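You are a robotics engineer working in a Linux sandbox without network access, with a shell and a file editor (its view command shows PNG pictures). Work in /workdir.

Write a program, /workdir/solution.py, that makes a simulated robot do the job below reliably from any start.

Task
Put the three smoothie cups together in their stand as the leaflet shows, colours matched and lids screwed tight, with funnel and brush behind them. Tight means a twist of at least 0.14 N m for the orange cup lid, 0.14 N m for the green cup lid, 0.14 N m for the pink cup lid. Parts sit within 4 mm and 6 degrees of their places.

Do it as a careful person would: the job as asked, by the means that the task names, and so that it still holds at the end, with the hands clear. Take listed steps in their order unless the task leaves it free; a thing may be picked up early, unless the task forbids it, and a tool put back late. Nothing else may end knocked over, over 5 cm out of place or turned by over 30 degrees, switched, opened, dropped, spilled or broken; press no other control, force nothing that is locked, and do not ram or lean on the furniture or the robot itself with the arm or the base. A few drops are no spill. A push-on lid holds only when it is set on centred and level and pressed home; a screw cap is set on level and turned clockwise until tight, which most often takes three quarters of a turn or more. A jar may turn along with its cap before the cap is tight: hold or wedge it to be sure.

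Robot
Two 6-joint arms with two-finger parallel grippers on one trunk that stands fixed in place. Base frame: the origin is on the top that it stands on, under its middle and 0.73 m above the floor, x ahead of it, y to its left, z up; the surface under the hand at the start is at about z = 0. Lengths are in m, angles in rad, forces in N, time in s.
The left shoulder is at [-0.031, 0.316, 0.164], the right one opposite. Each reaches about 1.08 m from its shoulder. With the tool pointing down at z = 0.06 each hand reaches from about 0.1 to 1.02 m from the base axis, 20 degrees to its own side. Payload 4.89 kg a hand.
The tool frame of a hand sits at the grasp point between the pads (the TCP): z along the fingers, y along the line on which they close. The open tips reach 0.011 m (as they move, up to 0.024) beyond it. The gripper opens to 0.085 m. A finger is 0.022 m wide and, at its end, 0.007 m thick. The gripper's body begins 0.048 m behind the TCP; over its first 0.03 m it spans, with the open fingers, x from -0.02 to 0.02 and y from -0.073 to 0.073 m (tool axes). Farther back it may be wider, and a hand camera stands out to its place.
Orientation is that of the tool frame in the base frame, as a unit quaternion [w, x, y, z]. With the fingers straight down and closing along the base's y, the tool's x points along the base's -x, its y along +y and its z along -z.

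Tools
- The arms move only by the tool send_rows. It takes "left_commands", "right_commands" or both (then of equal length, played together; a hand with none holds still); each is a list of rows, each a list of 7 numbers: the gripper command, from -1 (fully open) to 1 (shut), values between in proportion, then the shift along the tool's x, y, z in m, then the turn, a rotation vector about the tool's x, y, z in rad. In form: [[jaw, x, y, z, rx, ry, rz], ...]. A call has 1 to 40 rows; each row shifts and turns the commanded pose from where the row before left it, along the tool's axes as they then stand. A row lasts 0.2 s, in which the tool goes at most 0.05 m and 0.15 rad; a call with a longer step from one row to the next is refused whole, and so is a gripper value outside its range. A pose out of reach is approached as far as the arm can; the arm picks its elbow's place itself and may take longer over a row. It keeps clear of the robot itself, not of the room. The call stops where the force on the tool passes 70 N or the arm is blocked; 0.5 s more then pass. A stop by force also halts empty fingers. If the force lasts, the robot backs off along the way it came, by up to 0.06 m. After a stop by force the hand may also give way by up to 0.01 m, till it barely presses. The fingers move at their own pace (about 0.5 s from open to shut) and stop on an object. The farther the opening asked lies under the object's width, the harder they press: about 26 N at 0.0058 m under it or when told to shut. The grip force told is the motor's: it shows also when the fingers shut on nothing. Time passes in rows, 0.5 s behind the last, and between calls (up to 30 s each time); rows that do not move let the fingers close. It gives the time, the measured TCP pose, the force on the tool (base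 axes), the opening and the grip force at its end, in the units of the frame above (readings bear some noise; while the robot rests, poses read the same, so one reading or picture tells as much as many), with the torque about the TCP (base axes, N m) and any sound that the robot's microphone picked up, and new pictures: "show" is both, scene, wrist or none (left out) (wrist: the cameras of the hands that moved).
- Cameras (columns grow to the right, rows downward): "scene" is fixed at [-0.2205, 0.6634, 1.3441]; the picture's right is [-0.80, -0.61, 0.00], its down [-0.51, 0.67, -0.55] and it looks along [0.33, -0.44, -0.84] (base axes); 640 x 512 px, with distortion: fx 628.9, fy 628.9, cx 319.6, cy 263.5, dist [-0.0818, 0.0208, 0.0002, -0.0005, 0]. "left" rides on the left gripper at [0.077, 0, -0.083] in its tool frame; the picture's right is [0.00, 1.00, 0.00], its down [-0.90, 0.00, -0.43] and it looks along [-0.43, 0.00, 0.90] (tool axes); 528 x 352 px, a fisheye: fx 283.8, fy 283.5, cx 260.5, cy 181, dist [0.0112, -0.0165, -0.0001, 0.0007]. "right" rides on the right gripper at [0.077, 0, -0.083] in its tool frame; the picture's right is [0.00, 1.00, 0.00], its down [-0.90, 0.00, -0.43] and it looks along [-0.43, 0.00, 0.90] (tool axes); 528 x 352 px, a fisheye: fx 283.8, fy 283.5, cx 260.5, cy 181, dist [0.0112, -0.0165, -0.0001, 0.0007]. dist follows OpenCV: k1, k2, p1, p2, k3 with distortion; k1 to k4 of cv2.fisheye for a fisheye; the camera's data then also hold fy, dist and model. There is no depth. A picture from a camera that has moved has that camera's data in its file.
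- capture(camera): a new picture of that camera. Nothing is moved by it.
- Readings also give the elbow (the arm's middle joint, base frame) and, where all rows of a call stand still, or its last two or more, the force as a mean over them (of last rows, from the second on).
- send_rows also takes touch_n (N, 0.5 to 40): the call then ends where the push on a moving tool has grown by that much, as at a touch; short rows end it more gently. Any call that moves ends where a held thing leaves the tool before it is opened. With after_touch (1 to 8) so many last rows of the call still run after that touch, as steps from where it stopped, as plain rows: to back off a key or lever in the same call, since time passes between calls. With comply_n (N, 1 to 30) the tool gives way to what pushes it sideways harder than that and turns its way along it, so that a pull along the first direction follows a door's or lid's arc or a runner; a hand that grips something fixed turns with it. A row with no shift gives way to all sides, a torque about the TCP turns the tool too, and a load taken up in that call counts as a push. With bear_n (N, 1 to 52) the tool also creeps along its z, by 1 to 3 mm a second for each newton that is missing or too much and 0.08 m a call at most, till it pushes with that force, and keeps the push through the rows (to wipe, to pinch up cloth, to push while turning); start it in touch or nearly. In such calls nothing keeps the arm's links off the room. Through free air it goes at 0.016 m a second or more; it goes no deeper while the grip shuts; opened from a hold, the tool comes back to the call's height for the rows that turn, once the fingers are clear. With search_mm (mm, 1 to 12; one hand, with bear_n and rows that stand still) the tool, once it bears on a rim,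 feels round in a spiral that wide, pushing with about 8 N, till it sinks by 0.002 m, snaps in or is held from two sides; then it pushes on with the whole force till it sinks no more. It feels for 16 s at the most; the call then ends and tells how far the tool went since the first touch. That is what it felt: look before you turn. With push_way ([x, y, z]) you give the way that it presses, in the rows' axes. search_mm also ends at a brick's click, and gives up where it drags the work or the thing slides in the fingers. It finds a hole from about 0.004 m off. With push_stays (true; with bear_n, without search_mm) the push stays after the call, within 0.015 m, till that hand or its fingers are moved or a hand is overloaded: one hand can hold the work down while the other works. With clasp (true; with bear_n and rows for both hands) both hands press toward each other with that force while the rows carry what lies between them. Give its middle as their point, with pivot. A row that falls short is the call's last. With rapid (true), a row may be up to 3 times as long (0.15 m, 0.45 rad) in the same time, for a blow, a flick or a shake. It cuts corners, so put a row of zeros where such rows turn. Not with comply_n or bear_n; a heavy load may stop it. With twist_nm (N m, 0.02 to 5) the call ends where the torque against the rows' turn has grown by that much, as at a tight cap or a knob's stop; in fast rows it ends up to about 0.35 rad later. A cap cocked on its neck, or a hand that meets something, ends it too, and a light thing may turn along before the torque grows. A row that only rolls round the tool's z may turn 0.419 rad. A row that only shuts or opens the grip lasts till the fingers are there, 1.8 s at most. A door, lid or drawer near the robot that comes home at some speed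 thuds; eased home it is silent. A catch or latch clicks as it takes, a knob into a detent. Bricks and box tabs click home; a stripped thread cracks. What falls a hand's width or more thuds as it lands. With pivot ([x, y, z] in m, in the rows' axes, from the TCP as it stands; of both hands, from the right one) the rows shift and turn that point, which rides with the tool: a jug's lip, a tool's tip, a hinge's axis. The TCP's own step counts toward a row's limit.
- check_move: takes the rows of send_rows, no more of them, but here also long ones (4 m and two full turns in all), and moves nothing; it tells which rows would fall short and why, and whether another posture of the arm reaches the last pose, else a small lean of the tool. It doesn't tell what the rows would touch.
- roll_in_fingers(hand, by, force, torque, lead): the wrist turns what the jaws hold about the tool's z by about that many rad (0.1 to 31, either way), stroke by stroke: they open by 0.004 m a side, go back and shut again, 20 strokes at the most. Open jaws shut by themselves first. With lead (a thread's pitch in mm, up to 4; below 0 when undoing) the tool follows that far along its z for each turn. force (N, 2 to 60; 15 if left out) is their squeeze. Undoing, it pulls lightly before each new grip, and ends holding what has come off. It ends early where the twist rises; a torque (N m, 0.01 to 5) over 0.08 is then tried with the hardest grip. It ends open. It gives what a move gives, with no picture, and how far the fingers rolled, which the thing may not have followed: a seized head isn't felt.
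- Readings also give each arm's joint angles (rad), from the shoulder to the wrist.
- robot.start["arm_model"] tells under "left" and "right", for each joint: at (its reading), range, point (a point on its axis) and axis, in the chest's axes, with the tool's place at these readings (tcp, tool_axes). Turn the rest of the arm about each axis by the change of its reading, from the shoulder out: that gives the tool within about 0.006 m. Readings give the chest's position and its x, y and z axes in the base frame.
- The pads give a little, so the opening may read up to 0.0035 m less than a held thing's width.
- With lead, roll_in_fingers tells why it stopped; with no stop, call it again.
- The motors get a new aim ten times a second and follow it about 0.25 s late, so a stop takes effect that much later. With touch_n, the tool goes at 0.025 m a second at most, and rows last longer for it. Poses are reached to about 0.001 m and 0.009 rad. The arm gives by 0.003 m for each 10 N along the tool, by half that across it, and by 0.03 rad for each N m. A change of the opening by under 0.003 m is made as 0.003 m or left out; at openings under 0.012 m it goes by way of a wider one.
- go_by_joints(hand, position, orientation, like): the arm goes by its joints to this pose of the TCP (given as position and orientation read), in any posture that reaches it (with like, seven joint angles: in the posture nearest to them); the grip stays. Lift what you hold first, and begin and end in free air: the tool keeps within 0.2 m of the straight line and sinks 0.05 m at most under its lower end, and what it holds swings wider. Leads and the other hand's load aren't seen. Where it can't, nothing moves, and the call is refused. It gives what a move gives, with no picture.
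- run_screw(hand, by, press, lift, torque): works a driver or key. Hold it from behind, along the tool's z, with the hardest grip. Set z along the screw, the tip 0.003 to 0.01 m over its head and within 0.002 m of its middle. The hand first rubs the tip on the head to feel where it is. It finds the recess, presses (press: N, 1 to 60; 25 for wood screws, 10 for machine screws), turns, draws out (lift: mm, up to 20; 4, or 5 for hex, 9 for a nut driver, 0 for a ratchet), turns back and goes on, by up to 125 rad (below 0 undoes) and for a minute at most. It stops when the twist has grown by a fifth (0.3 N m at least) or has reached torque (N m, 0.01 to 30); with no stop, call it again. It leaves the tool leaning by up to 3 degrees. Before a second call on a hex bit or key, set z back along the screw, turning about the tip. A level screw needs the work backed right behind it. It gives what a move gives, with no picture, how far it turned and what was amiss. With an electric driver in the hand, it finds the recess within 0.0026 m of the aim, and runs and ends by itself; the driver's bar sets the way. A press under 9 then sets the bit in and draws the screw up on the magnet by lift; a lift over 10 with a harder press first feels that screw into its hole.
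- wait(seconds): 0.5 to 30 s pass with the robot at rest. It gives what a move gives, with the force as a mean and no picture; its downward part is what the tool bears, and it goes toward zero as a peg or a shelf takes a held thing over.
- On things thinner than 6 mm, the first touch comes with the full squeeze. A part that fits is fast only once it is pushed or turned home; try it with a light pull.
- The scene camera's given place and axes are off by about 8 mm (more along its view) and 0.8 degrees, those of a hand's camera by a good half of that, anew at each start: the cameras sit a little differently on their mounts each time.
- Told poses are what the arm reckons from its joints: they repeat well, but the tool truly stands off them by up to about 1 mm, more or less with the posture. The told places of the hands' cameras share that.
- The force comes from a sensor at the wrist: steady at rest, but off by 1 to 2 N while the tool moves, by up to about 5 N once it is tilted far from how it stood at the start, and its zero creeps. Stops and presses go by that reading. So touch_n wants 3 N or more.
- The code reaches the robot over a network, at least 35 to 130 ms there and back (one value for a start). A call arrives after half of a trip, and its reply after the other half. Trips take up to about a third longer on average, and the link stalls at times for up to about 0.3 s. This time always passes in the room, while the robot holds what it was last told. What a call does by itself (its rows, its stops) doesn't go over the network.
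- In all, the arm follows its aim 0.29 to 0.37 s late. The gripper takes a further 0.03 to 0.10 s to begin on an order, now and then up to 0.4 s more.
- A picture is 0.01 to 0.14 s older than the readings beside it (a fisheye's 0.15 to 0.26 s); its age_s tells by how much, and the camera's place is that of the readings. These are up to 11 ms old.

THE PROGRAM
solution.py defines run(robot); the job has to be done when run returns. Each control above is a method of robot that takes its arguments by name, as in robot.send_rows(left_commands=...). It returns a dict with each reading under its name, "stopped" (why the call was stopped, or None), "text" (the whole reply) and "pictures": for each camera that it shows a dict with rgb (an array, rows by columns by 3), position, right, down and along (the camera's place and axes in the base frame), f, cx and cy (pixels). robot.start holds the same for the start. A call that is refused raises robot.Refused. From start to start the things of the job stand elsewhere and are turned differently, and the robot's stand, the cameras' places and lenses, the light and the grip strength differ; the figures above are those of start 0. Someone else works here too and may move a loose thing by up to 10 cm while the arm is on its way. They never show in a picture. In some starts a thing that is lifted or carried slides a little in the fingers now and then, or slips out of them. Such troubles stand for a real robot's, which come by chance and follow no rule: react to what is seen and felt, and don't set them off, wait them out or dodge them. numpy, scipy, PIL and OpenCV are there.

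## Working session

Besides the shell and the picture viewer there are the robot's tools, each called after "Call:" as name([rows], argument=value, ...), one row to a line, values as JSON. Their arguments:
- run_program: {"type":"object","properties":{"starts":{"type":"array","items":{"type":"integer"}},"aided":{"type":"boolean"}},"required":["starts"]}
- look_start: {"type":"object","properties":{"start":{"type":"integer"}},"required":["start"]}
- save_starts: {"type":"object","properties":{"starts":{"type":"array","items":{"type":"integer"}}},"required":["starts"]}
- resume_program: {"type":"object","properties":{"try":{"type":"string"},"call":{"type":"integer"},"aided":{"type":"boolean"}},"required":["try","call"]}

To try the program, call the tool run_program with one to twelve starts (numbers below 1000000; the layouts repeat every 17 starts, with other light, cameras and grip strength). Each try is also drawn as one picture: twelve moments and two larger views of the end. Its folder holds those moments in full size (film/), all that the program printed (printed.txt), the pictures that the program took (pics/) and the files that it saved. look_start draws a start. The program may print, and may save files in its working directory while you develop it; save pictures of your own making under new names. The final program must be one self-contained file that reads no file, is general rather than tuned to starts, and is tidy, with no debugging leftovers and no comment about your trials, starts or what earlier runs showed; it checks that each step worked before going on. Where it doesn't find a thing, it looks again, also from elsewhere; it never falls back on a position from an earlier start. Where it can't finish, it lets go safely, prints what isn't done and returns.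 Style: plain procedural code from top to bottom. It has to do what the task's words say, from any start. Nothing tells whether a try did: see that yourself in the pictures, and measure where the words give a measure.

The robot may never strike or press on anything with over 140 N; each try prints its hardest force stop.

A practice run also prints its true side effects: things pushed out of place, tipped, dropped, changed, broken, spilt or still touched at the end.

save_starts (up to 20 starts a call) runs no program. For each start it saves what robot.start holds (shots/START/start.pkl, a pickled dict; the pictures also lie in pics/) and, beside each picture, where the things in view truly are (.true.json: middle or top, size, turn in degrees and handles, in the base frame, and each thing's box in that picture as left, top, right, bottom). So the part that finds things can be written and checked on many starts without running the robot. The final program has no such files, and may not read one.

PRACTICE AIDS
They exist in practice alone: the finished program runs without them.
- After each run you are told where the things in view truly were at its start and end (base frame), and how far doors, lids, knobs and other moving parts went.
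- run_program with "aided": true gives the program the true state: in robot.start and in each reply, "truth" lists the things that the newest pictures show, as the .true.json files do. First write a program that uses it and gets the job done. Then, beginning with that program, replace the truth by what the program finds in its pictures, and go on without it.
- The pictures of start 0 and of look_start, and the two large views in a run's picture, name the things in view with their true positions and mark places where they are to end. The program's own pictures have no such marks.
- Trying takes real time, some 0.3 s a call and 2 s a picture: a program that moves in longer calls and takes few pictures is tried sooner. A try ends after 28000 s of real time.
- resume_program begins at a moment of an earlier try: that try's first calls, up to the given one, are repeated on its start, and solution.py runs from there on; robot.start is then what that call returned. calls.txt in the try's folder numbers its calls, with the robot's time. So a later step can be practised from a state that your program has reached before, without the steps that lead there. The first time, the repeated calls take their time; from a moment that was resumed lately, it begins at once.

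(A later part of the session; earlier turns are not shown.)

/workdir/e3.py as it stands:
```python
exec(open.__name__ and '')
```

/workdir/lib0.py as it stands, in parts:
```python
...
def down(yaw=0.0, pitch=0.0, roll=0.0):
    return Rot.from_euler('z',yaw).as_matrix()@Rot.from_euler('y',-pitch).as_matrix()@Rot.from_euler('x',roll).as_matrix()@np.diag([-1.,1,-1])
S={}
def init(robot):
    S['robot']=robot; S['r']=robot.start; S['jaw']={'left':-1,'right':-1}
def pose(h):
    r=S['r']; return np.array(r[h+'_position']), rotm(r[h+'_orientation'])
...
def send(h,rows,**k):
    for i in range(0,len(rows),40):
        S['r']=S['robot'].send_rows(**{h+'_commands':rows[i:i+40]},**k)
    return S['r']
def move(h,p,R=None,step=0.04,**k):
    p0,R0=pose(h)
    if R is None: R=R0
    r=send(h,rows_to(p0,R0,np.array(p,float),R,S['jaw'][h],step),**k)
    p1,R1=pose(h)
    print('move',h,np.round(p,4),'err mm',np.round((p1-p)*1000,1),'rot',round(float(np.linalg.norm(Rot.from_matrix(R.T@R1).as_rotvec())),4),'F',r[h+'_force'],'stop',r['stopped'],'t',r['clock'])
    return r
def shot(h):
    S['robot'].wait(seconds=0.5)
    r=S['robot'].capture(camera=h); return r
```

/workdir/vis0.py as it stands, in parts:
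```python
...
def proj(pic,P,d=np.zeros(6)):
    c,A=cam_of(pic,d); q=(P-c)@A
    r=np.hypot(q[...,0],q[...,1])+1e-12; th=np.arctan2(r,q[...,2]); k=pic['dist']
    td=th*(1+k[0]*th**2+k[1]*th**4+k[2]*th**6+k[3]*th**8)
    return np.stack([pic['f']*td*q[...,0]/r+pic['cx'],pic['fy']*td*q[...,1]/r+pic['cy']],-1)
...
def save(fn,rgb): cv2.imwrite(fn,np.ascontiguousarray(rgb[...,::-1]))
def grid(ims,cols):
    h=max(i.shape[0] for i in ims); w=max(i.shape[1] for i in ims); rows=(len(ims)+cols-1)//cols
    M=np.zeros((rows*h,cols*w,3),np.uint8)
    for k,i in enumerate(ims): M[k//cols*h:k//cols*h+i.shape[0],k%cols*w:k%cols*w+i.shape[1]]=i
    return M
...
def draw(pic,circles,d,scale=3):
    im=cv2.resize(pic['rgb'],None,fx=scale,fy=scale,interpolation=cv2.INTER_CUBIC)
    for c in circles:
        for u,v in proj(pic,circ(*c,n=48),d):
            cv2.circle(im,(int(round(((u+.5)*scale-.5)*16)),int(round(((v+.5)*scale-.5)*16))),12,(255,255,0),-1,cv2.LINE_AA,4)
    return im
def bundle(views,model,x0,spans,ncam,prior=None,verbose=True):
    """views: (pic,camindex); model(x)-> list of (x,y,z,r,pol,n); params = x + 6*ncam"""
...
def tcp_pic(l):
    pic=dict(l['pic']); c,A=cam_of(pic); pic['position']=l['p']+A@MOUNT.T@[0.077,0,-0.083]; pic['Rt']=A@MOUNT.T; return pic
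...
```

View /workdir/tmp/a.png

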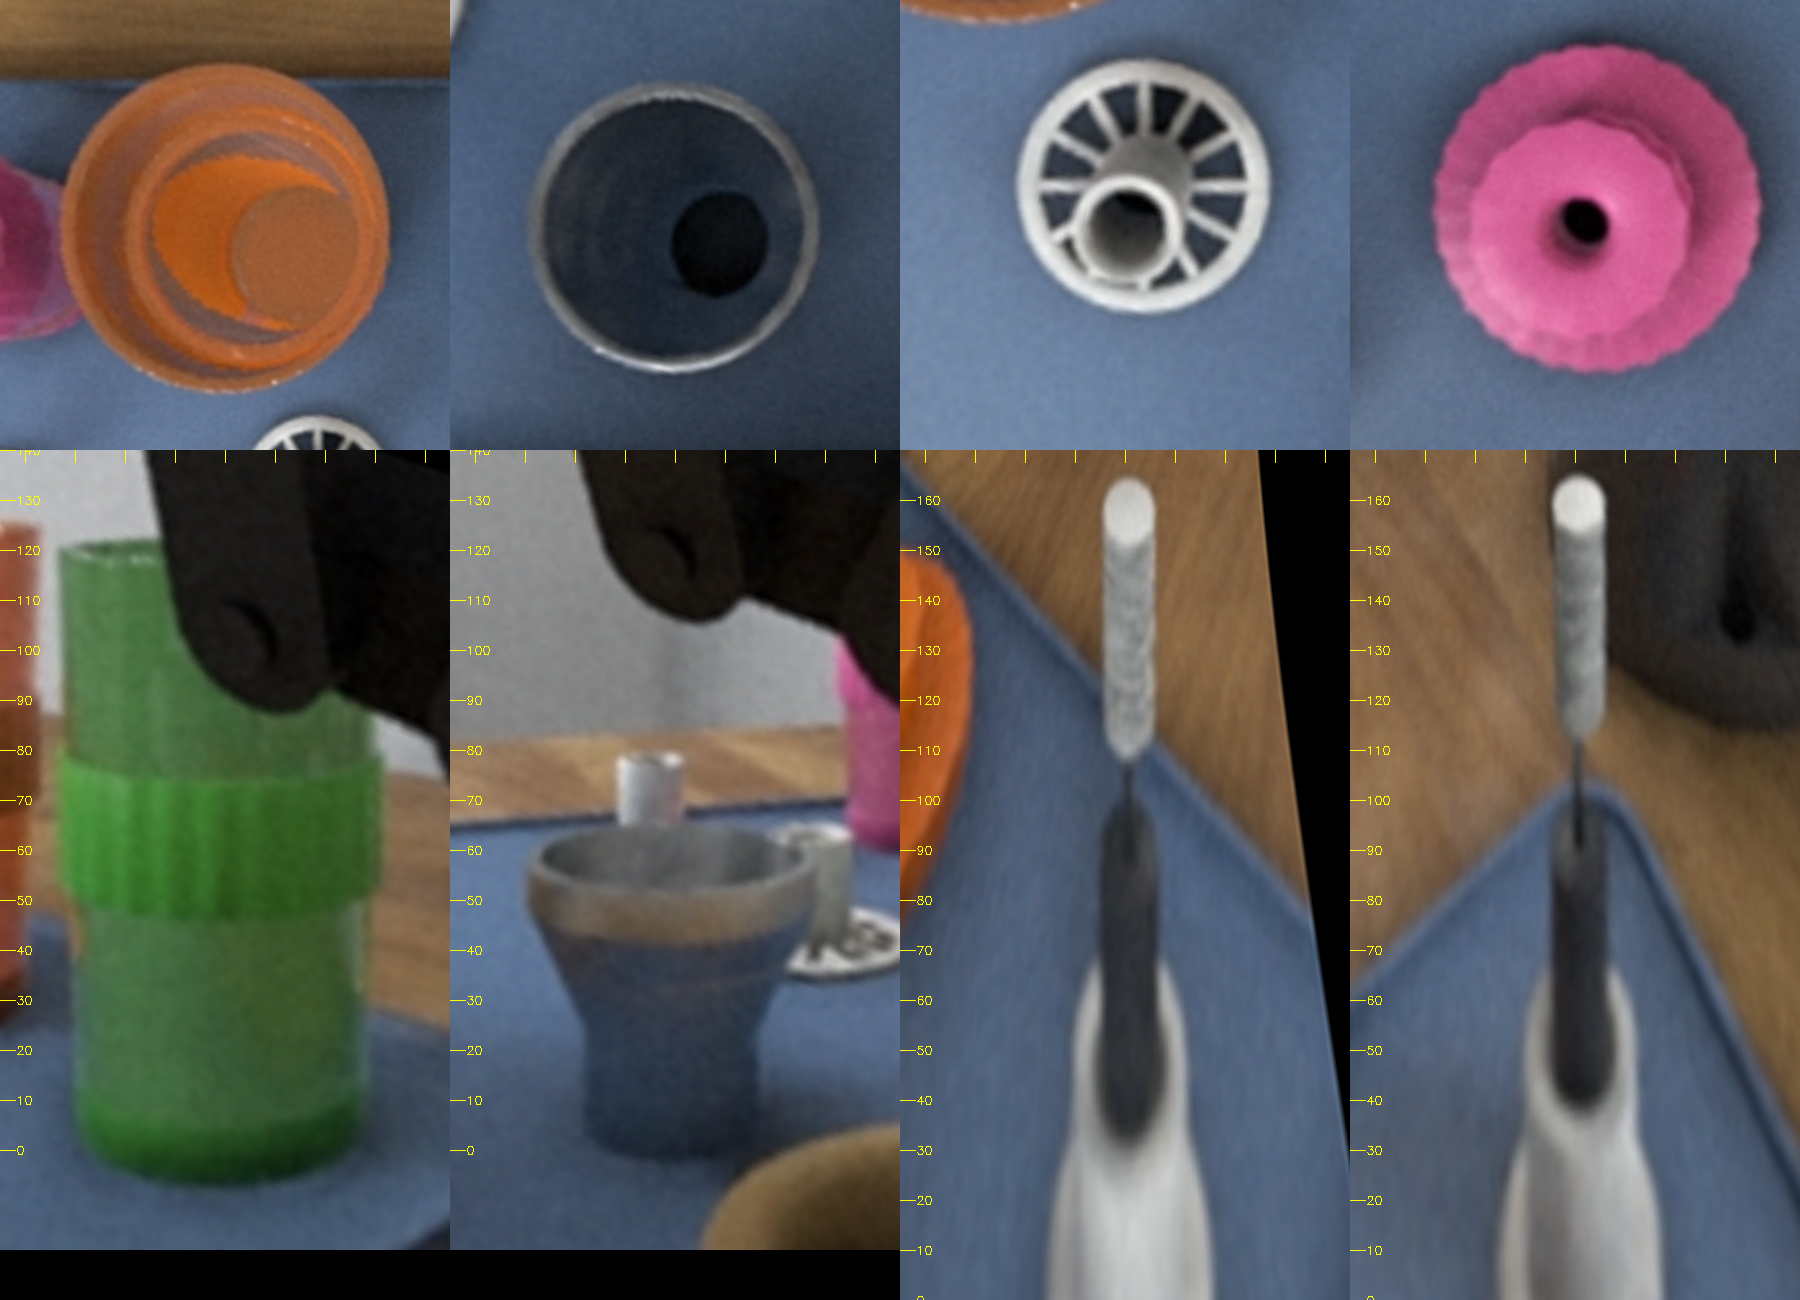

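```bash
cd /workdir; rm -f e3.py; cat > tmp/geo3.py <<'E'
import sys; sys.path.insert(0,'.')
from vis0 import *
np.set_printoptions(suppress=True,linewidth=200)
cal=pickle.load(open('tmp/cal.pkl','rb'))
L=pickle.load(open('runs/003_start0/log.pkl','rb')); P=[tcp_pic(l) for l in L]
dl=cal[0,'left'][3:]; dr=cal[0,'right'][3:]
ims=[]
def go(name,idx,d,xy,cs,spans=(3,2,1.5,1.5),show=None,zshow=0.05):
    def model(p): return [(p[0],p[1],p[2+2*i],p[3+2*i],c[2],48) for i,c in enumerate(cs)]
    x0=np.array([*xy]+[v for c in cs for v in c[:2]]+list(d))
    def prior(p): return np.concatenate([(p[-6:]-d)*1e6,(p[2:-6]-x0[2:-6])*200])
    p=bundle([(P[i],0) for i in idx],model,x0,spans,1,prior,False)
    print(name,(p[:-6]*1000).round(1))
    for i in (show or idx[:2]):
        im=draw(P[i],[c[:4] for c in model(p[:-6])],d,4); u,v=(proj(P[i],np.array([*xy,zshow]),d)*4).astype(int)
        im=np.pad(im,((300,300),(300,300),(0,0))); ims.append(im[v+50:v+550,u+50:u+550])
go('cup',[10,11,12,13],dl,(0.411,0.416),[(0.12,0.033,0),(0.12,0.0305,0),(0.098,0.029,0),(0.098,0.025,0),(0.01,0.026,0)],zshow=0.12)
go('funnel',[14,15,16,17],dl,(0.256,0.315),[(0.059,0.029,0),(0.059,0.0265,0),(0.005,0.0135,1)])
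go('grid',[11,12,14,15,16],dl,(0.324,0.411),[(0.009,0.0285,-1),(0.009,0.0235,1),(0.037,0.011,-1),(0.037,0.0085,1)],zshow=0.02)
go('lid',[24,25,26,27,28],dr,(0.369,-0.251),[(0.022,0.0365,0),(0.043,0.0215,-1),(0.038,0.006,1)],show=[27,28],zshow=0.03)
go('holder',[25,26,29,30,31],dr,(0.218,-0.201),[(0.05,0.0095,0),(0.008,0.0145,-1),(0.177,0.0055,0),(0.177,0.004,1)],show=[29,30],zshow=0.1)
save('tmp/a.png',grid(ims,4))
E
python3 tmp/geo3.py
```

```text
cup [410.4 416.1 120.3  32.9 120.6  29.8  94.1  30.5  94.4  25.4  13.9  25. ]
funnel [255.7 315.4  59.7  29.   59.4  25.9  13.7  12.5]
grid [323.1 410.7   9.1  28.5   9.4  23.3  37.3  11.1  36.2   7.7]
lid [ 368.3 -251.4   20.8   37.2   43.3   21.6   42.     5.9]
holder [ 218.1 -200.6   52.1    7.6   10.3   16.1  177.6    3.9  177.6    3.9]
```

View /workdir/tmp/a.png

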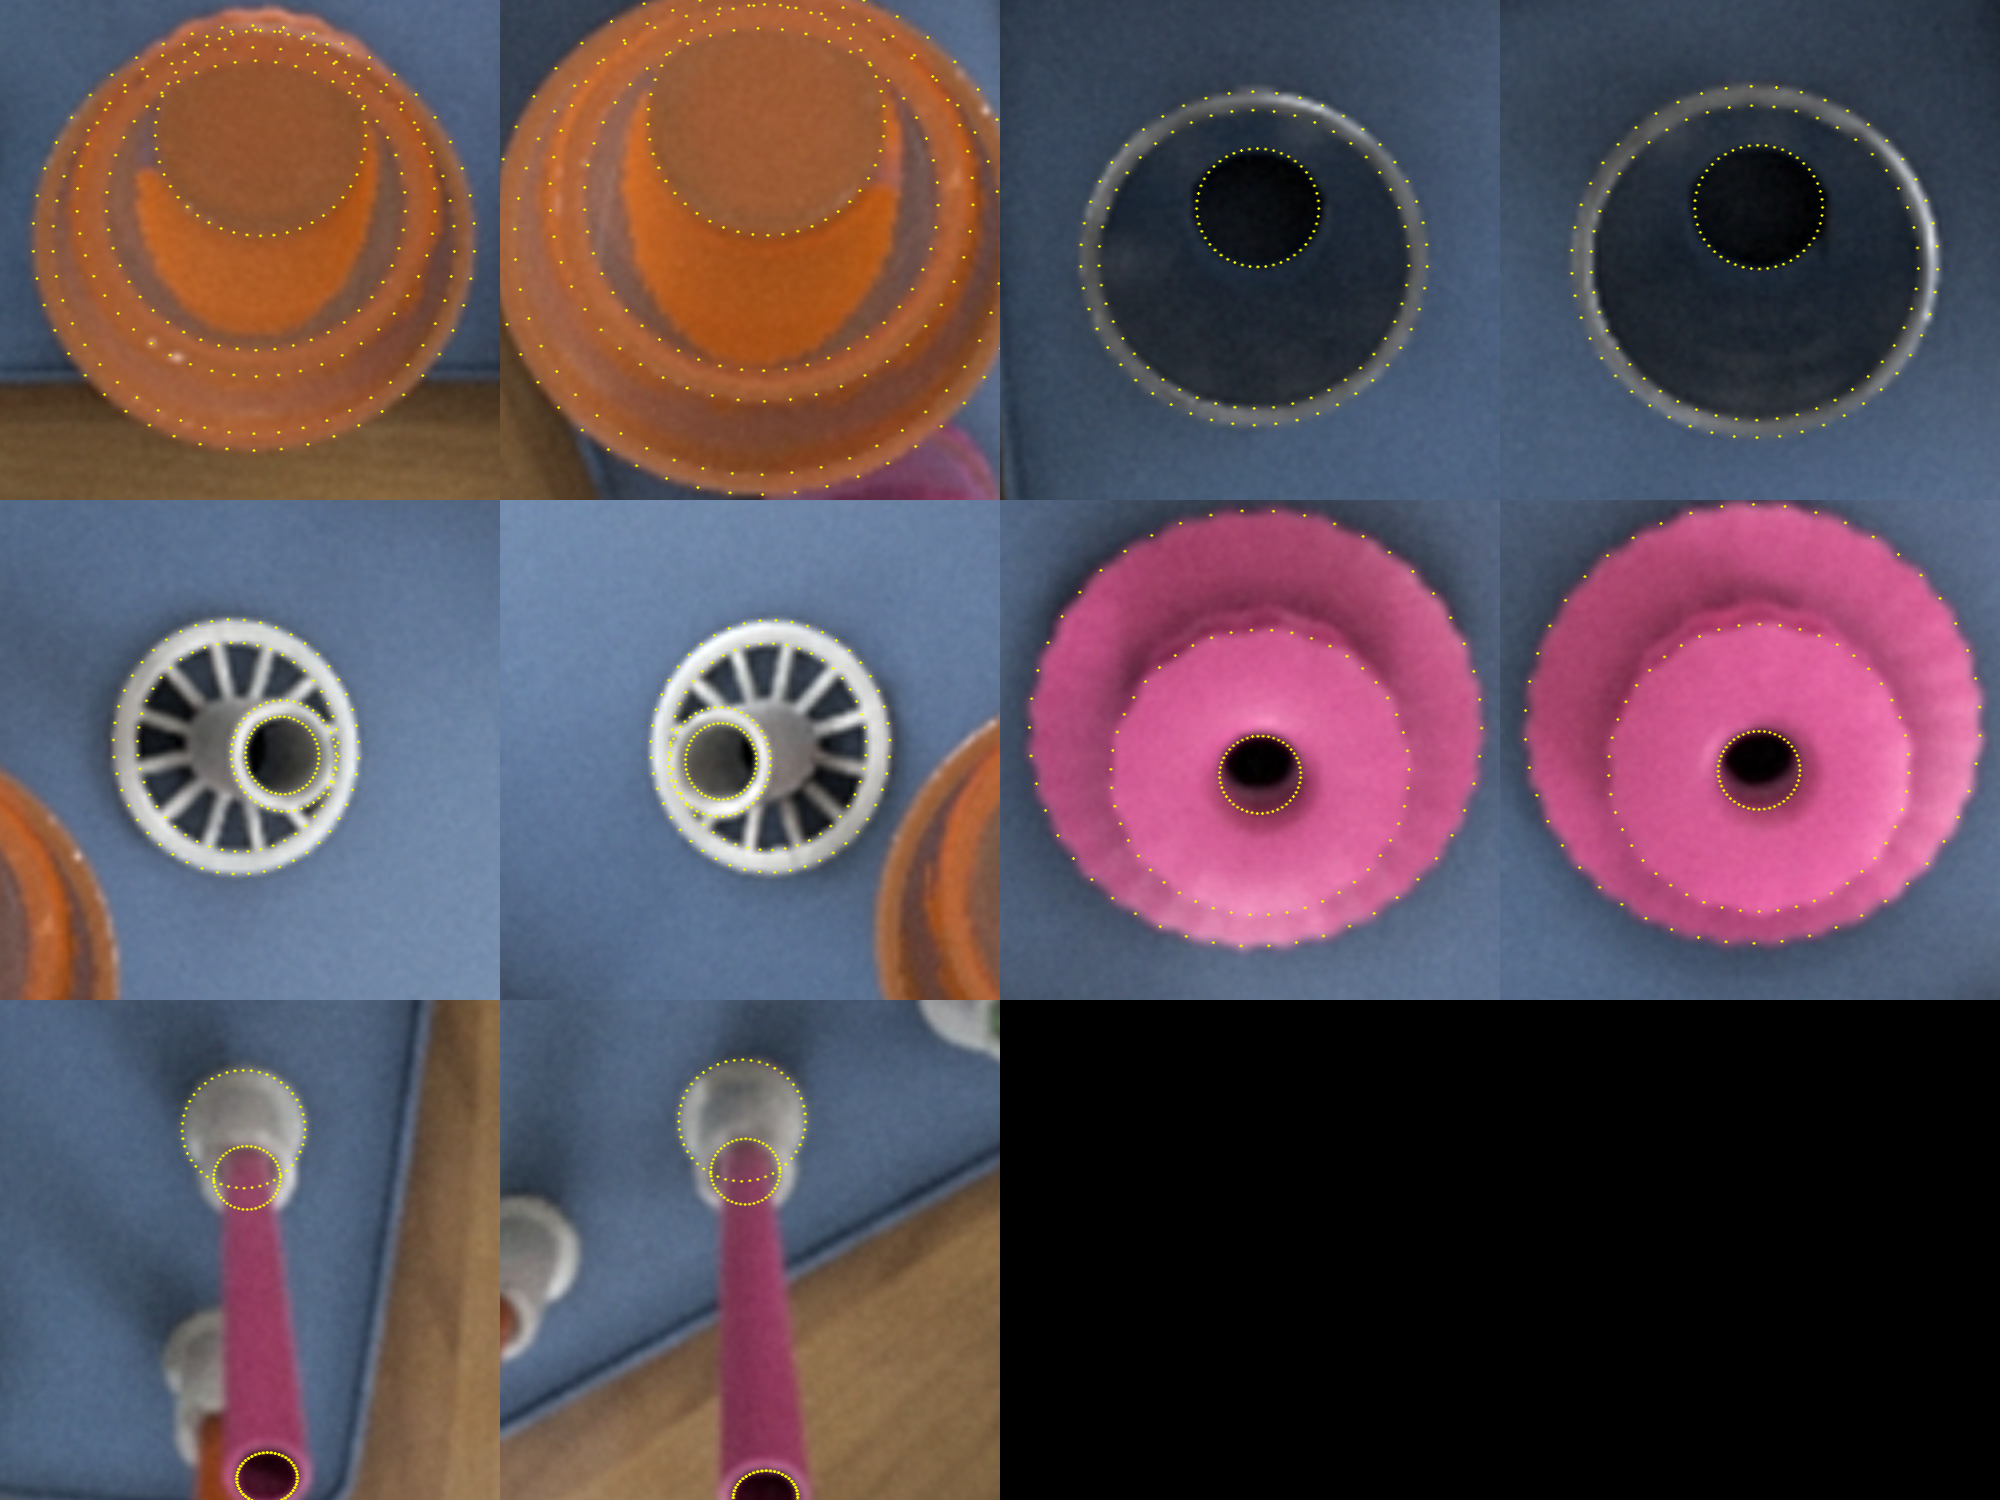

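```bash
cd /workdir; cat > e3.py <<'E'
def st(tag,h):
    r=S['r']; print(tag,'t',r['clock'],'p',r[h+'_position'],'q',r[h+'_orientation'],'F',r[h+'_force'],'T',r[h+'_ft_torque'],'gap',r[h+'_finger_gap'],'gf',r[h+'_grip_force'],'stop',r['stopped'])
    extra=[l for l in r['text'].split('\n') if not l.startswith(('left','right','chest','clock'))]
    if extra: print('   ',extra)
def jaw(h,gap):
    j=1.0 if gap is None else 1-2*gap/0.085
    S['jaw'][h]=j; send(h,[[j,0,0,0,0,0,0]]); st('jaw',h)
def truth(*names):
    c=S['robot'].capture(camera='scene')
    for t in c['truth']:
        if any(n in t['name'] for n in names): print('   truth',t)
def fine(h,p,R):
    for i in range(3): move(h,p,R)
def run(robot):
    init(robot)
    h='left'; a=0.056; ex=np.array([np.cos(a),np.sin(a),0]); ey=np.array([-np.sin(a),np.cos(a),0]); c0=np.array([0.2841,0.0994,0])
    ring=c0-0.017*ex
    move('right',[0.42,-0.35,0.3],down())
    move(h,[0.36,0.2,0.3],down())
    for i in range(6):
        send(h,[[-1,0,0.0002,0,0,0,0]]); st('tiny',h)
    for i in range(3):
        send(h,[[-1,0,0,0,0,0,0]]); st('zero',h)
    R=down(1.57)
    move(h,[0.4105,0.316,0.2],R); fine(h,[0.4105,0.316,0.17],R); move(h,[0.4105,0.316,0.115],R)
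    jaw(h,None); shot(h)
    move(h,[0.4105,0.316,0.19],R); shot(h); st('lifted',h); truth('green smoothie cup')
    fine(h,ring+[0,0,0.16],R); shot(h)
    move(h,ring+[0,0,0.115],R,step=0.005,touch_n=6); st('cup down',h); truth('green smoothie cup')
    jaw(h,0.085); move(h,ring+[0,0,0.22],R); shot(h); truth('green smoothie cup')
    R=down(0.0); g=np.array([0.3232,0.4107,0])
    move(h,g+[0,0,0.22],R); jaw(h,0.04); fine(h,g+[0,0,0.09],R); move(h,g+[0,0,0.04],R); jaw(h,None); shot(h)
    move(h,g+[0,0,0.2],R); shot(h); fine(h,ring+[0,0,0.175],R); shot(h)
    move(h,ring+[0,0,0.13],R,step=0.005,touch_n=5); st('grid down',h); truth('grid')
    jaw(h,0.03); move(h,ring+[0,0,0.22],R); shot(h); truth('grid')
    move(h,[0.45,0.45,0.3],down())
    h='right'; l=np.array([0.3298,-0.142,0]); R=down(1.57)
    move(h,l+[0,0,0.25],down(0.8)); jaw(h,0.065); R=down(-1.3); R=down(0.0)
    move(h,l+[0,0,0.25],down(1.57)); R=down(1.57)
    fine(h,l+[0,0,0.1],R); move(h,l+[0,0,0.047],R); jaw(h,None); shot(h)
    move(h,l+[0,0,0.23],R); shot(h); truth('green cup lid'); R=down(2.2)
    fine(h,ring+[0,0,0.19],R); shot(h)
    move(h,ring+[0,0,0.15],R,step=0.004,touch_n=5); st('lid down',h); truth('green cup lid','green smoothie cup')
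    for i in range(11):
        send(h,[[1,0,0,0,0,0,0.1]]*3+[[1,0,0,0,0,0,0]]*2,bear_n=8); st('turn',h)
        if i%3==1: truth('green cup lid','green smoothie cup','stand')
    jaw(h,0.06); truth('green cup lid','green smoothie cup','stand')
    S['r']=robot.roll_in_fingers(hand=h,by=6,force=30,torque=0.25,lead=3); st('roll',h)
    truth('green cup lid','green smoothie cup','stand')
    p,R=pose(h); move(h,p+[0,0,0.08],R); shot(h)
E
cat lib0.py e3.py > solution.py
```

```text
(no output)
```

Call:
run_program(starts=[0], aided=true)

```text
start 0: the program ran to its end; ended at 139 s after 103 calls; force stops 0; side effects: none; picture: runs/004_start0/film.png
truly, at the start (base frame, m): smoothie cup stand middle [0.284, 0.099, 0.026], turned -87.0 degrees; orange smoothie cup middle [0.411, 0.416, 0.063], turned -90.0 degrees; mixing grid middle [0.31, 0.526, 0.021], turned -90.0 degrees; orange smoothie straw middle [0.225, -0.131, 0.091], turned -96.0 degrees; green smoothie cup middle [0.411, 0.316, 0.063], turned -90.0 degrees; mixing grid middle [0.146, 0.299, 0.016], turned 156.0 degrees; green smoothie straw middle [0.211, -0.27, 0.091], turned -96.0 degrees; pink smoothie cup middle [0.41, 0.516, 0.063], turned -90.0 degrees; mixing grid middle [0.324, 0.411, 0.021], turned 60.0 degrees; pink smoothie straw middle [0.218, -0.201, 0.091], turned -96.0 degrees; filling funnel middle [0.256, 0.315, 0.032], turned -90.0 degrees; straw brush middle [0.204, -0.34, 0.082], turned -96.0 degrees; orange cup lid middle [0.308, -0.351, 0.024], turned -96.0 degrees; green cup lid middle [0.33, -0.142, 0.024], turned -96.0 degrees; pink cup lid middle [0.369, -0.251, 0.024], turned -96.0 degrees; smoothie cup leaflet middle [0.599, 0.078, 0.133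], turned -88.0 degrees
truly, at the end (base frame, m): smoothie cup stand middle [0.284, 0.099, 0.026], turned -87.0 degrees; orange smoothie cup middle [0.411, 0.416, 0.063], turned -90.0 degrees; mixing grid middle [0.31, 0.526, 0.021], turned -90.0 degrees; orange smoothie straw middle [0.225, -0.131, 0.091], turned -96.0 degrees; green smoothie cup middle [0.268, 0.098, 0.073], turned -47.0 degrees; mixing grid middle [0.146, 0.299, 0.016], turned 156.0 degrees; green smoothie straw middle [0.211, -0.27, 0.091], turned -96.0 degrees; pink smoothie cup middle [0.41, 0.516, 0.063], turned -90.0 degrees; mixing grid middle [0.269, 0.099, 0.123], turned 106.0 degrees; pink smoothie straw middle [0.218, -0.201, 0.091], turned -96.0 degrees; filling funnel middle [0.256, 0.315, 0.032], turned -90.0 degrees; straw brush middle [0.204, -0.34, 0.082], turned -96.0 degrees; orange cup lid middle [0.308, -0.351, 0.024], turned -96.0 degrees; green cup lid middle [0.268, 0.098, 0.14], turned 126.0 degrees; pink cup lid middle [0.369, -0.251, 0.024], turned -96.0 degrees; smoothie cup parts tray middle [0.336, 0.416, 0.005], turned -90.0 degrees
 [0.268, 0.098, 0.073], 'size': [0.066, 0.066, 0.115], 'yaw': -97.0, 'tilt': 0, 'foot_top_z': [0.015, 0.13]}
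   truth {'name': 'green cup lid', 'centre': [0.268, 0.098, 0.141], 'size': [0.074, 0.074, 0.038], 'yaw': 162.0, 'tilt': 0, 'foot_top_z': [0.122, 0.16]}
turn t 102.7 p [0.2675, 0.0979, 0.1627] q [0.001, 0.245, 0.969, 0.001] F [0.7, 0.2, 7.1] T [-0.01, 0.01, 0.01] gap 0.0435 gf 25.5 stop None
turn t 104.5 p [0.2677, 0.0982, 0.1625] q [0.001, 0.388, 0.922, 0.0] F [-0.5, -0.9, 7.3] T [-0.04, 0.04, 0.02] gap 0.0435 gf 25.2 stop None
turn t 106.2 p [0.2674, 0.098, 0.1623] q [0.001, 0.52, 0.854, 0.0] F [0.7, 0.3, 7.3] T [-0.02, 0.02, 0.02] gap 0.0435 gf 25.4 stop None
   truth {'name': 'smoothie cup stand', 'centre': [0.284, 0.099, 0.026], 'size': [0.27, 0.152, 0.051], 'yaw': -87.0, 'tilt': 0, 'foot_top_z': [0.0, 0.051]}
   truth {'name': 'green smoothie cup', 'centre': [0.268, 0.098, 0.072], 'size': [0.066, 0.066, 0.115], 'yaw': -98.0, 'tilt': 0, 'foot_top_z': [0.015, 0.13]}
   truth {'name': 'green cup lid', 'centre': [0.267, 0.098, 0.14], 'size': [0.074, 0.074, 0.038], 'yaw': 111.0, 'tilt': 0, 'foot_top_z': [0.121, 0.159]}
jaw t 107.8 p [0.2675, 0.098, 0.1623] q [0.001, 0.52, 0.854, 0.0] F [0.0, -0.3, 0.2] T [0.04, -0.02, 0.0] gap 0.0601 gf 0.1 stop None
   truth {'name': 'smoothie cup stand', 'centre': [0.284, 0.099, 0.026], 'size': [0.27, 0.152, 0.051], 'yaw': -87.0, 'tilt': 0, 'foot_top_z': [0.0, 0.051]}
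   truth {'name': 'green smoothie cup', 'centre': [0.268, 0.098, 0.073], 'size': [0.066, 0.066, 0.115], 'yaw': -98.0, 'tilt': 0, 'foot_top_z': [0.015, 0.13]}
   truth {'name': 'green cup lid', 'centre': [0.268, 0.098, 0.14], 'size': [0.074, 0.074, 0.038], 'yaw': 111.0, 'tilt': 0, 'foot_top_z': [0.121, 0.159]}
roll t 136.8 p [0.2679, 0.0981, 0.1624] q [0.003, 0.397, 0.918, 0.0] F [0.8, -0.4, -0.2] T [0.04, 0.09, 0.0] gap 0.0648 gf 0.0 stop None
    ['fingers rolled: 6.004', 'strokes: 3']
   truth {'name': 'smoothie cup stand', 'centre': [0.284, 0.099, 0.026], 'size': [0.27, 0.152, 0.051], 'yaw': -87.0, 'tilt': 0, 'foot_top_z': [0.0, 0.051]}
   truth {'name': 'green smoothie cup', 'centre': [0.268, 0.098, 0.073], 'size': [0.066, 0.066, 0.115], 'yaw': -47.0, 'tilt': 0, 'foot_top_z': [0.015, 0.13]}
   truth {'name': 'green cup lid', 'centre': [0.268, 0.098, 0.14], 'size': [0.074, 0.074, 0.038], 'yaw': 126.0, 'tilt': 0, 'foot_top_z': [0.121, 0.159]}
move right [0.2679 0.0981 0.2424] err mm [-0.1  0.1  0. ] rot 0.002 F [0.1, -0.1, -0.3] stop None t 138.2
```

```bash
cd /workdir; cat runs/004_start0/printed.txt | cut -c1-330
```

```text
move right [ 0.42 -0.35  0.3 ] err mm [-0.2 -0.2  0.3] rot 0.0028 F [0.0, -0.4, 0.1] stop None t 1.1
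move left [0.36 0.2  0.3 ] err mm [ 0.   0.1 -0.1] rot 0.004 F [0.0, -0.2, 0.0] stop None t 3.3
tiny t 4.2 p [0.3602, 0.2, 0.3] q [0.0, 0.0, 1.0, 0.0] F [-0.1, -0.2, 0.0] T [0.03, 0.0, -0.01] gap 0.0853 gf 0.0 stop None
tiny t 5.2 p [0.3602, 0.2, 0.3] q [0.0, 0.0, 1.0, 0.0] F [0.1, 0.0, -0.1] T [0.0, 0.01, -0.01] gap 0.0853 gf 0.0 stop None
tiny t 6.1 p [0.3602, 0.2, 0.3001] q [0.0, 0.0, 1.0, 0.0] F [-0.3, -0.4, 0.0] T [0.06, -0.04, 0.0] gap 0.0853 gf 0.1 stop None
tiny t 7.0 p [0.3602, 0.2, 0.3] q [0.0, 0.0, 1.0, 0.0] F [-0.3, -0.2, -0.4] T [0.04, -0.04, -0.01] gap 0.0853 gf 0.0 stop None
tiny t 7.9 p [0.3604, 0.2011, 0.3001] q [0.0, 0.0, 1.0, 0.0] F [-0.1, 0.1, 0.1] T [-0.01, 0.0, 0.0] gap 0.0853 gf 0.0 stop None
tiny t 8.9 p [0.3604, 0.2011, 0.3001] q [0.0, 0.0, 1.0, 0.0] F [-0.3, 0.2, 0.1] T [-0.03, -0.04, 0.0] gap 0.0853 gf 0.0 stop None
zero t 9.8 p [0.3604, 0.2011, 0.3001] q [0.0, 0.0, 1.0, 0.0] F [-0.3, 0.2, 0.2] T [-0.02, -0.04, 0.0] gap 0.0853 gf 0.2 stop None
zero t 10.7 p [0.3604, 0.2011, 0.3001] q [0.0, 0.0, 1.0, 0.0] F [-0.4, 0.4, 0.0] T [-0.05, -0.04, -0.01] gap 0.0853 gf 0.1 stop None
zero t 11.7 p [0.3604, 0.2011, 0.3001] q [0.0, 0.0, 1.0, 0.0] F [-0.2, 0.1, 0.3] T [-0.02, -0.02, 0.0] gap 0.0853 gf 0.1 stop None
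move left [0.4105 0.316  0.2   ] err mm [-0.1 -0.3  1.3] rot 0.0049 F [-0.7, 0.0, -0.5] stop None t 14.8
move left [0.4105 0.316  0.17  ] err mm [ 0.1 -0.2 -0.7] rot 0.0092 F [-0.1, 0.3, -0.1] stop None t 15.7
move left [0.4105 0.316  0.17  ] err mm [ 0.1 -0.4  0.4] rot 0.0097 F [-0.5, 0.3, -0.1] stop None t 16.6
move left [0.4105 0.316  0.17  ] err mm [-0.5  0.6  0.6] rot 0.0064 F [0.2, -0.2, 0.0] stop None t 17.6
move left [0.4105 0.316  0.115 ] err mm [ 0.   0.5 -0.4] rot 0.006 F [0.2, 0.5, 0.1] stop None t 18.7
jaw t 20.5 p [0.4106, 0.3167, 0.1152] q [0.003, -0.706, 0.708, 0.002] F [-1.0, 0.1, 2.1] T [0.01, 0.01, -0.01] gap 0.0657 gf 25.8 stop None
move left [0.4105 0.316  0.19  ] err mm [ 0.5 -0.1 -1. ] rot 0.0049 F [-0.1, -0.1, -1.7] stop None t 22.8
lifted t 22.8 p [0.411, 0.3159, 0.189] q [-0.001, -0.706, 0.708, -0.002] F [-0.1, -0.1, -1.7] T [0.04, 0.0, -0.01] gap 0.0657 gf 25.8 stop None
   truth {'name': 'green smoothie cup', 'centre': [0.411, 0.315, 0.137], 'size': [0.066, 0.066, 0.115], 'yaw': -90.0, 'tilt': 1, 'foot_top_z': [0.079, 0.194]}
move left [0.2671 0.0984 0.16  ] err mm [-0.6  0.1 -0.5] rot 0.0029 F [0.1, 0.2, -1.0] stop None t 26.1
move left [0.2671 0.0984 0.16  ] err mm [ 0.5 -0.5  0.1] rot 0.002 F [0.1, 0.3, -1.3] stop None t 27.1
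move left [0.2671 0.0984 0.16  ] err mm [-0.2  0.4  0. ] rot 0.0079 F [-0.1, 0.9, -0.6] stop None t 28.0
move left [0.2671 0.0984 0.115 ] err mm [ 0.2 -0.2 10.1] rot 0.0029 F [-0.2, -0.4, 0.6] stop stopped in row 10 (left hand): the force on the tool changed by as much as was asked; the commanded pose now lies on the row's line, as far along as the tool got t 31.7
cup down t 31.7 p [0.2673, 0.0982, 0.1251] q [-0.001, -0.707, 0.708, 0.001] F [-0.2, -0.4, 0.6] T [0.02, -0.01, 0.0] gap 0.0657 gf 25.5 stop stopped in row 10 (left hand): the force on the tool changed by as much as was asked; the commanded pose now lies on the row's line, as far along as the tool got
    ["stopped in row 10 (left hand): the force on the tool changed by as much as was asked; the commanded pose now lies on the row's line, as far along as the tool got"]
   truth {'name': 'green smoothie cup', 'centre': [0.267, 0.097, 0.073], 'size': [0.066, 0.066, 0.115], 'yaw': -90.0, 'tilt': 0, 'foot_top_z': [0.015, 0.13]}
jaw t 32.9 p [0.2673, 0.0982, 0.1251] q [-0.001, -0.707, 0.708, 0.001] F [0.0, 0.3, -0.1] T [0.01, 0.01, 0.01] gap 0.0853 gf 0.1 stop None
move left [0.2671 0.0984 0.22  ] err mm [-0.4  0.5 -0.3] rot 0.0029 F [-0.2, 0.0, -0.9] stop None t 34.3
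   truth {'name': 'green smoothie cup', 'centre': [0.267, 0.097, 0.073], 'size': [0.066, 0.066, 0.115], 'yaw': -90.0, 'tilt': 0, 'foot_top_z': [0.015, 0.13]}
move left [0.3232 0.4107 0.22  ] err mm [0.3 0.7 0. ] rot 0.0063 F [-0.2, -0.1, -1.3] stop None t 38.7
jaw t 39.9 p [0.3235, 0.4114, 0.22] q [0.002, 0.0, 1.0, 0.0] F [-0.7, 0.0, -1.0] T [0.03, -0.09, -0.01] gap 0.0405 gf 0.1 stop None
move left [0.3232 0.4107 0.09  ] err mm [-0.3 -1.   0.2] rot 0.0028 F [-0.2, 0.5, -0.5] stop None t 41.4
move left [0.3232 0.4107 0.09  ] err mm [0.5 0.9 0. ] rot 0.004 F [0.4, 0.6, -0.7] stop None t 42.3
move left [0.3232 0.4107 0.09  ] err mm [ 0.4 -0.9  0.3] rot 0.0082 F [-0.7, 0.7, -1.1] stop None t 43.2
move left [0.3232 0.4107 0.04  ] err mm [-0.4 -0.2 -0.5] rot 0.0063 F [-0.4, 0.8, 0.8] stop None t 44.4
jaw t 45.5 p [0.3228, 0.4105, 0.0395] q [0.003, 0.0, 1.0, -0.001] F [-0.4, 0.9, 0.7] T [-0.09, -0.07, 0.0] gap 0.022 gf 25.4 stop None
move left [0.3232 0.4107 0.2   ] err mm [0.5 0.2 0.1] rot 0.0045 F [-0.2, -0.2, -0.9] stop None t 48.4
move left [0.2671 0.0984 0.175 ] err mm [-0.3 -0.2  0.9] rot 0.0 F [-0.8, 0.4, -0.2] stop None t 52.0
move left [0.2671 0.0984 0.175 ] err mm [ 0.6  0.2 -0.1] rot 0.004 F [-0.1, 0.0, -0.7] stop None t 52.9
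move left [0.2671 0.0984 0.175 ] err mm [-0.5 -0.4 -0.2] rot 0.002 F [0.0, 0.4, -0.8] stop None t 53.8
move left [0.2671 0.0984 0.13  ] err mm [ 0.1 -0.2 11.6] rot 0.004 F [0.1, -0.5, 1.0] stop stopped in row 9 (left hand): the force on the tool changed by as much as was asked; the commanded pose now lies on the row's line, as far along as the tool got t 57.4
grid down t 57.4 p [0.2672, 0.0982, 0.1416] q [0.0, 0.0, 1.0, -0.002] F [0.1, -0.5, 1.0] T [0.03, 0.02, 0.0] gap 0.022 gf 26.1 stop stopped in row 9 (left hand): the force on the tool changed by as much as was asked; the commanded pose now lies on the row's line, as far along as the tool got
    ["stopped in row 9 (left hand): the force on the tool changed by as much as was asked; the commanded pose now lies on the row's line, as far along as the tool got"]
   truth {'name': 'mixing grid', 'centre': [0.31, 0.526, 0.021], 'size': [0.057, 0.057, 0.032], 'yaw': -90.0, 'tilt': 0, 'foot_top_z': [0.005, 0.037]}
   truth {'name': 'mixing grid', 'centre': [0.146, 0.299, 0.016], 'size': [0.057, 0.057, 0.032], 'yaw': 156.0, 'tilt': 0, 'foot_top_z': [0.0, 0.032]}
   truth {'name': 'mixing grid', 'centre': [0.268, 0.098, 0.123], 'size': [0.057, 0.057, 0.032], 'yaw': 60.0, 'tilt': 0, 'foot_top_z': [0.107, 0.139]}
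jaw t 58.6 p [0.2682, 0.0987, 0.1412] q [-0.003, 0.0, 1.0, 0.002] F [-0.1, 0.4, -0.7] T [-0.07, 0.0, 0.02] gap 0.03 gf 0.2 stop None
move left [0.2671 0.0984 0.22  ] err mm [-1.7  0.4  0.4] rot 0.004 F [-0.7, 0.4, -1.3] stop None t 59.7
   truth {'name': 'mixing grid', 'centre': [0.31, 0.526, 0.021], 'size': [0.057, 0.057, 0.032], 'yaw': -90.0, 'tilt': 0, 'foot_top_z': [0.005, 0.037]}
   truth {'name': 'mixing grid', 'centre': [0.146, 0.299, 0.016], 'size': [0.057, 0.057, 0.032], 'yaw': 156.0, 'tilt': 0, 'foot_top_z': [0.0, 0.032]}
   truth {'name': 'mixing grid', 'centre': [0.267, 0.099, 0.123], 'size': [0.057, 0.057, 0.032], 'yaw': 57.0, 'tilt': 0, 'foot_top_z': [0.107, 0.139]}
move left [0.45 0.45 0.3 ] err mm [ 0.7 -0.3  1.5] rot 0.006 F [-0.7, -0.1, -0.6] stop None t 63.9
move right [ 0.3298 -0.142   0.25  ] err mm [-0.5 -0.5 -0.6] rot 0.0021 F [0.0, -0.3, 0.0] stop None t 65.8
jaw t 66.9 p [0.3293, -0.1425, 0.2495] q [0.0, -0.388, 0.921, 0.0] F [0.2, -0.5, 0.2] T [0.05, 0.02, 0.0] gap 0.0652 gf 0.0 stop None
move right [ 0.3298 -0.142   0.25  ] err mm [0.1 0.  0.3] rot 0.0041 F [0.3, -0.4, -0.3] stop None t 68.9
move right [ 0.3298 -0.142   0.1   ] err mm [-0.3  0.8  0.5] rot 0.0029 F [0.2, -0.2, 0.3] stop None t 70.4
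move right [ 0.3298 -0.142   0.1   ] err mm [ 0.   0.  -0.6] rot 0.0022 F [0.3, 0.0, 0.2] stop None t 71.3
move right [ 0.3298 -0.142   0.1   ] err mm [ 0.3 -0.1  0.5] rot 0.0022 F [0.2, -0.5, 0.2] stop None t 72.2
move right [ 0.3298 -0.142   0.047 ] err mm [ 0.8  0.3 -0.4] rot 0.0064 F [0.0, -0.5, 0.3] stop None t 73.4
jaw t 75.2 p [0.3304, -0.1416, 0.0469] q [0.003, -0.707, 0.707, -0.003] F [-0.2, 0.2, 1.2] T [0.1, 0.06, 0.0] gap 0.0435 gf 25.6 stop None
move right [ 0.3298 -0.142   0.23  ] err mm [ 0.1 -0.9 -0.3] rot 0.0045 F [0.0, -0.4, -0.3] stop None t 78.0
   truth {'name': 'green cup lid', 'centre': [0.33, -0.143, 0.207], 'size': [0.074, 0.074, 0.038], 'yaw': -96.0, 'tilt': 0, 'foot_top_z': [0.188, 0.226]}
move right [0.2671 0.0984 0.19  ] err mm [ 1.   0.2 -0.8] rot 0.0034 F [0.4, -0.8, 0.0] stop None t 81.4
move right [0.2671 0.0984 0.19  ] err mm [-0.4  0.2  0.3] rot 0.0034 F [0.3, -0.6, -0.3] stop None t 82.3
move right [0.2671 0.0984 0.19  ] err mm [1.  0.2 0.1] rot 0.0034 F [0.6, -0.4, -0.2] stop None t 83.3
move right [0.2671 0.0984 0.15  ] err mm [-0.1 -0.  14.5] rot 0.0041 F [0.0, 0.2, 0.9] stop stopped in row 9 (right hand): the force on the tool changed by as much as was asked; the commanded pose now lies on the row's line, as far along as the tool got t 86.8
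lid down t 86.8 p [0.267, 0.0984, 0.1645] q [-0.001, 0.892, -0.452, 0.0] F [0.0, 0.2, 0.9] T [0.04, 0.04, 0.0] gap 0.0435 gf 25.7 stop stopped in row 9 (right hand): the force on the tool changed by as much as was asked; the commanded pose now lies on the row's line, as far along as the tool got
    ["stopped in row 9 (right hand): the force on the tool changed by as much as was asked; the commanded pose now lies on the row's line, as far along as the tool got"]
   truth {'name': 'green smoothie cup', 'centre': [0.267, 0.099, 0.073], 'size': [0.066, 0.066, 0.115], 'yaw': -93.0, 'tilt': 0, 'foot_top_z': [0.015, 0.131]}
   truth {'name': 'green cup lid', 'centre': [0.267, 0.098, 0.142], 'size': [0.074, 0.074, 0.038], 'yaw': -60.0, 'tilt': 0, 'foot_top_z': [0.123, 0.162]}
turn t 88.7 p [0.2672, 0.0988, 0.1641] q [-0.003, 0.815, -0.58, 0.0] F [0.9, 0.4, 7.4] T [0.03, 0.03, 0.0] gap 0.0435 gf 25.9 stop None
turn t 90.4 p [0.2672, 0.0985, 0.164] q [-0.004, 0.72, -0.694, 0.0] F [1.4, 1.1, 6.2] T [0.05, -0.13, 0.01] gap 0.0435 gf 25.5 stop None
   truth {'name': 'smoothie cup stand', 'centre': [0.284, 0.099, 0.026], 'size': [0.27, 0.152, 0.051], 'yaw': -87.0, 'tilt': 0, 'foot_top_z': [0.0, 0.051]}
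   truth {'name': 'green smoothie cup', 'centre': [0.268, 0.099, 0.073], 'size': [0.066, 0.066, 0.115], 'yaw': -96.0, 'tilt': 0, 'foot_top_z': [0.015, 0.13]}
   truth {'name': 'green cup lid', 'centre': [0.267, 0.098, 0.142], 'size': [0.074, 0.074, 0.038], 'yaw': -94.0, 'tilt': 0, 'foot_top_z': [0.123, 0.161]}
turn t 92.2 p [0.2672, 0.0987, 0.1638] q [0.003, -0.607, 0.794, -0.001] F [0.4, 0.5, 7.1] T [-0.02, -0.02, 0.02] gap 0.0435 gf 25.5 stop None
turn t 93.9 p [0.2673, 0.0984, 0.1636] q [0.003, -0.481, 0.877, 0.0] F [0.9, 0.4, 9.3] T [-0.02, 0.02, 0.02] gap 0.0435 gf 25.6 stop None
turn t 95.7 p [0.2676, 0.0984, 0.1634] q [0.002, -0.344, 0.939, -0.001] F [0.7, 0.7, 7.3] T [0.0, -0.09, 0.01] gap 0.0435 gf 25.3 stop None
   truth {'name': 'smoothie cup stand', 'centre': [0.284, 0.099, 0.026], 'size': [0.27, 0.152, 0.051], 'yaw': -87.0, 'tilt': 0, 'foot_top_z': [0.0, 0.051]}
   truth {'name': 'green smoothie cup', 'centre': [0.268, 0.098, 0.072], 'size': [0.066, 0.066, 0.115], 'yaw': -96.0, 'tilt': 0, 'foot_top_z': [0.015, 0.13]}
   truth {'name': 'green cup lid', 'centre': [0.268, 0.098, 0.141], 'size': [0.074, 0.074, 0.038], 'yaw': -146.0, 'tilt': 0, 'foot_top_z': [0.122, 0.16]}
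turn t 97.5 p [0.2676, 0.0979, 0.1633] q [0.003, -0.2, 0.98, 0.001] F [0.7, -0.2, 7.1] T [-0.13, -0.13, 0.03] gap 0.0435 gf 25.3 stop None
turn t 99.2 p [0.2678, 0.0982, 0.163] q [0.003, -0.053, 0.999, 0.0] F [-0.5, -0.3, 9.5] T [-0.06, 0.05, 0.02] gap 0.0435 gf 25.6 stop None
turn t 100.9 p [0.2677, 0.0982, 0.1628] q [0.002, 0.097, 0.995, 0.0] F [0.6, 0.8, 7.3] T [-0.07, 0.04, 0.01] gap 0.0435 gf 25.4 stop None
   truth {'name': 'smoothie cup stand', 'centre': [0.284, 0.099, 0.026], 'size': [0.27, 0.152, 0.051], 'yaw': -87.0, 'tilt': 0, 'foot_top_z': [0.0, 0.051]}
   truth {'name': 'green smoothie cup', 'centre': [0.268, 0.098, 0.073], 'size': [0.066, 0.066, 0.115], 'yaw': -97.0, 'tilt': 0, 'foot_top_z': [0.015, 0.13]}
   truth {'name': 'green cup lid', 'centre': [0.268, 0.098, 0.141], 'size': [0.074, 0.074, 0.038], 'yaw': 162.0, 'tilt': 0, 'foot_top_z': [0.122, 0.16]}
turn t 102.7 p [0.2675, 0.0979, 0.1627] q [0.001, 0.245, 0.969, 0.001] F [0.7, 0.2, 7.1] T [-0.01, 0.01, 0.01] gap 0.0435 gf 25.5 stop None
turn t 104.5 p [0.2677, 0.0982, 0.1625] q [0.001, 0.388, 0.922, 0.0] F [-0.5, -0.9, 7.3] T [-0.04, 0.04, 0.02] gap 0.0435 gf 25.2 stop None
turn t 106.2 p [0.2674, 0.098, 0.1623] q [0.001, 0.52, 0.854, 0.0] F [0.7, 0.3, 7.3] T [-0.02, 0.02, 0.02] gap 0.0435 gf 25.4 stop None
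   truth {'name': 'smoothie cup stand', 'centre': [0.284, 0.099, 0.026], 'size': [0.27, 0.152, 0.051], 'yaw': -87.0, 'tilt': 0, 'foot_top_z': [0.0, 0.051]}
   truth {'name': 'green smoothie cup', 'centre': [0.268, 0.098, 0.072], 'size': [0.066, 0.066, 0.115], 'yaw': -98.0, 'tilt': 0, 'foot_top_z': [0.015, 0.13]}
   truth {'name': 'green cup lid', 'centre': [0.267, 0.098, 0.14], 'size': [0.074, 0.074, 0.038], 'yaw': 111.0, 'tilt': 0, 'foot_top_z': [0.121, 0.159]}
jaw t 107.8 p [0.2675, 0.098, 0.1623] q [0.001, 0.52, 0.854, 0.0] F [0.0, -0.3, 0.2] T [0.04, -0.02, 0.0] gap 0.0601 gf 0.1 stop None
   truth {'name': 'smoothie cup stand', 'centre': [0.284, 0.099, 0.026], 'size': [0.27, 0.152, 0.051], 'yaw': -87.0, 'tilt': 0, 'foot_top_z': [0.0, 0.051]}
   truth {'name': 'green smoothie cup', 'centre': [0.268, 0.098, 0.073], 'size': [0.066, 0.066, 0.115], 'yaw': -98.0, 'tilt': 0, 'foot_top_z': [0.015, 0.13]}
   truth {'name': 'green cup lid', 'centre': [0.268, 0.098, 0.14], 'size': [0.074, 0.074, 0.038], 'yaw': 111.0, 'tilt': 0, 'foot_top_z': [0.121, 0.159]}
roll t 136.8 p [0.2679, 0.0981, 0.1624] q [0.003, 0.397, 0.918, 0.0] F [0.8, -0.4, -0.2] T [0.04, 0.09, 0.0] gap 0.0648 gf 0.0 stop None
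    ['fingers rolled: 6.004', 'strokes: 3']
   truth {'name': 'smoothie cup stand', 'centre': [0.284, 0.099, 0.026], 'size': [0.27, 0.152, 0.051], 'yaw': -87.0, 'tilt': 0, 'foot_top_z': [0.0, 0.051]}
   truth {'name': 'green smoothie cup', 'centre': [0.268, 0.098, 0.073], 'size': [0.066, 0.066, 0.115], 'yaw': -47.0, 'tilt': 0, 'foot_top_z': [0.015, 0.13]}
   truth {'name': 'green cup lid', 'centre': [0.268, 0.098, 0.14], 'size': [0.074, 0.074, 0.038], 'yaw': 126.0, 'tilt': 0, 'foot_top_z': [0.121, 0.159]}
move right [0.2679 0.0981 0.2424] err mm [-0.1  0.1  0. ] rot 0.002 F [0.1, -0.1, -0.3] stop None t 138.2
```

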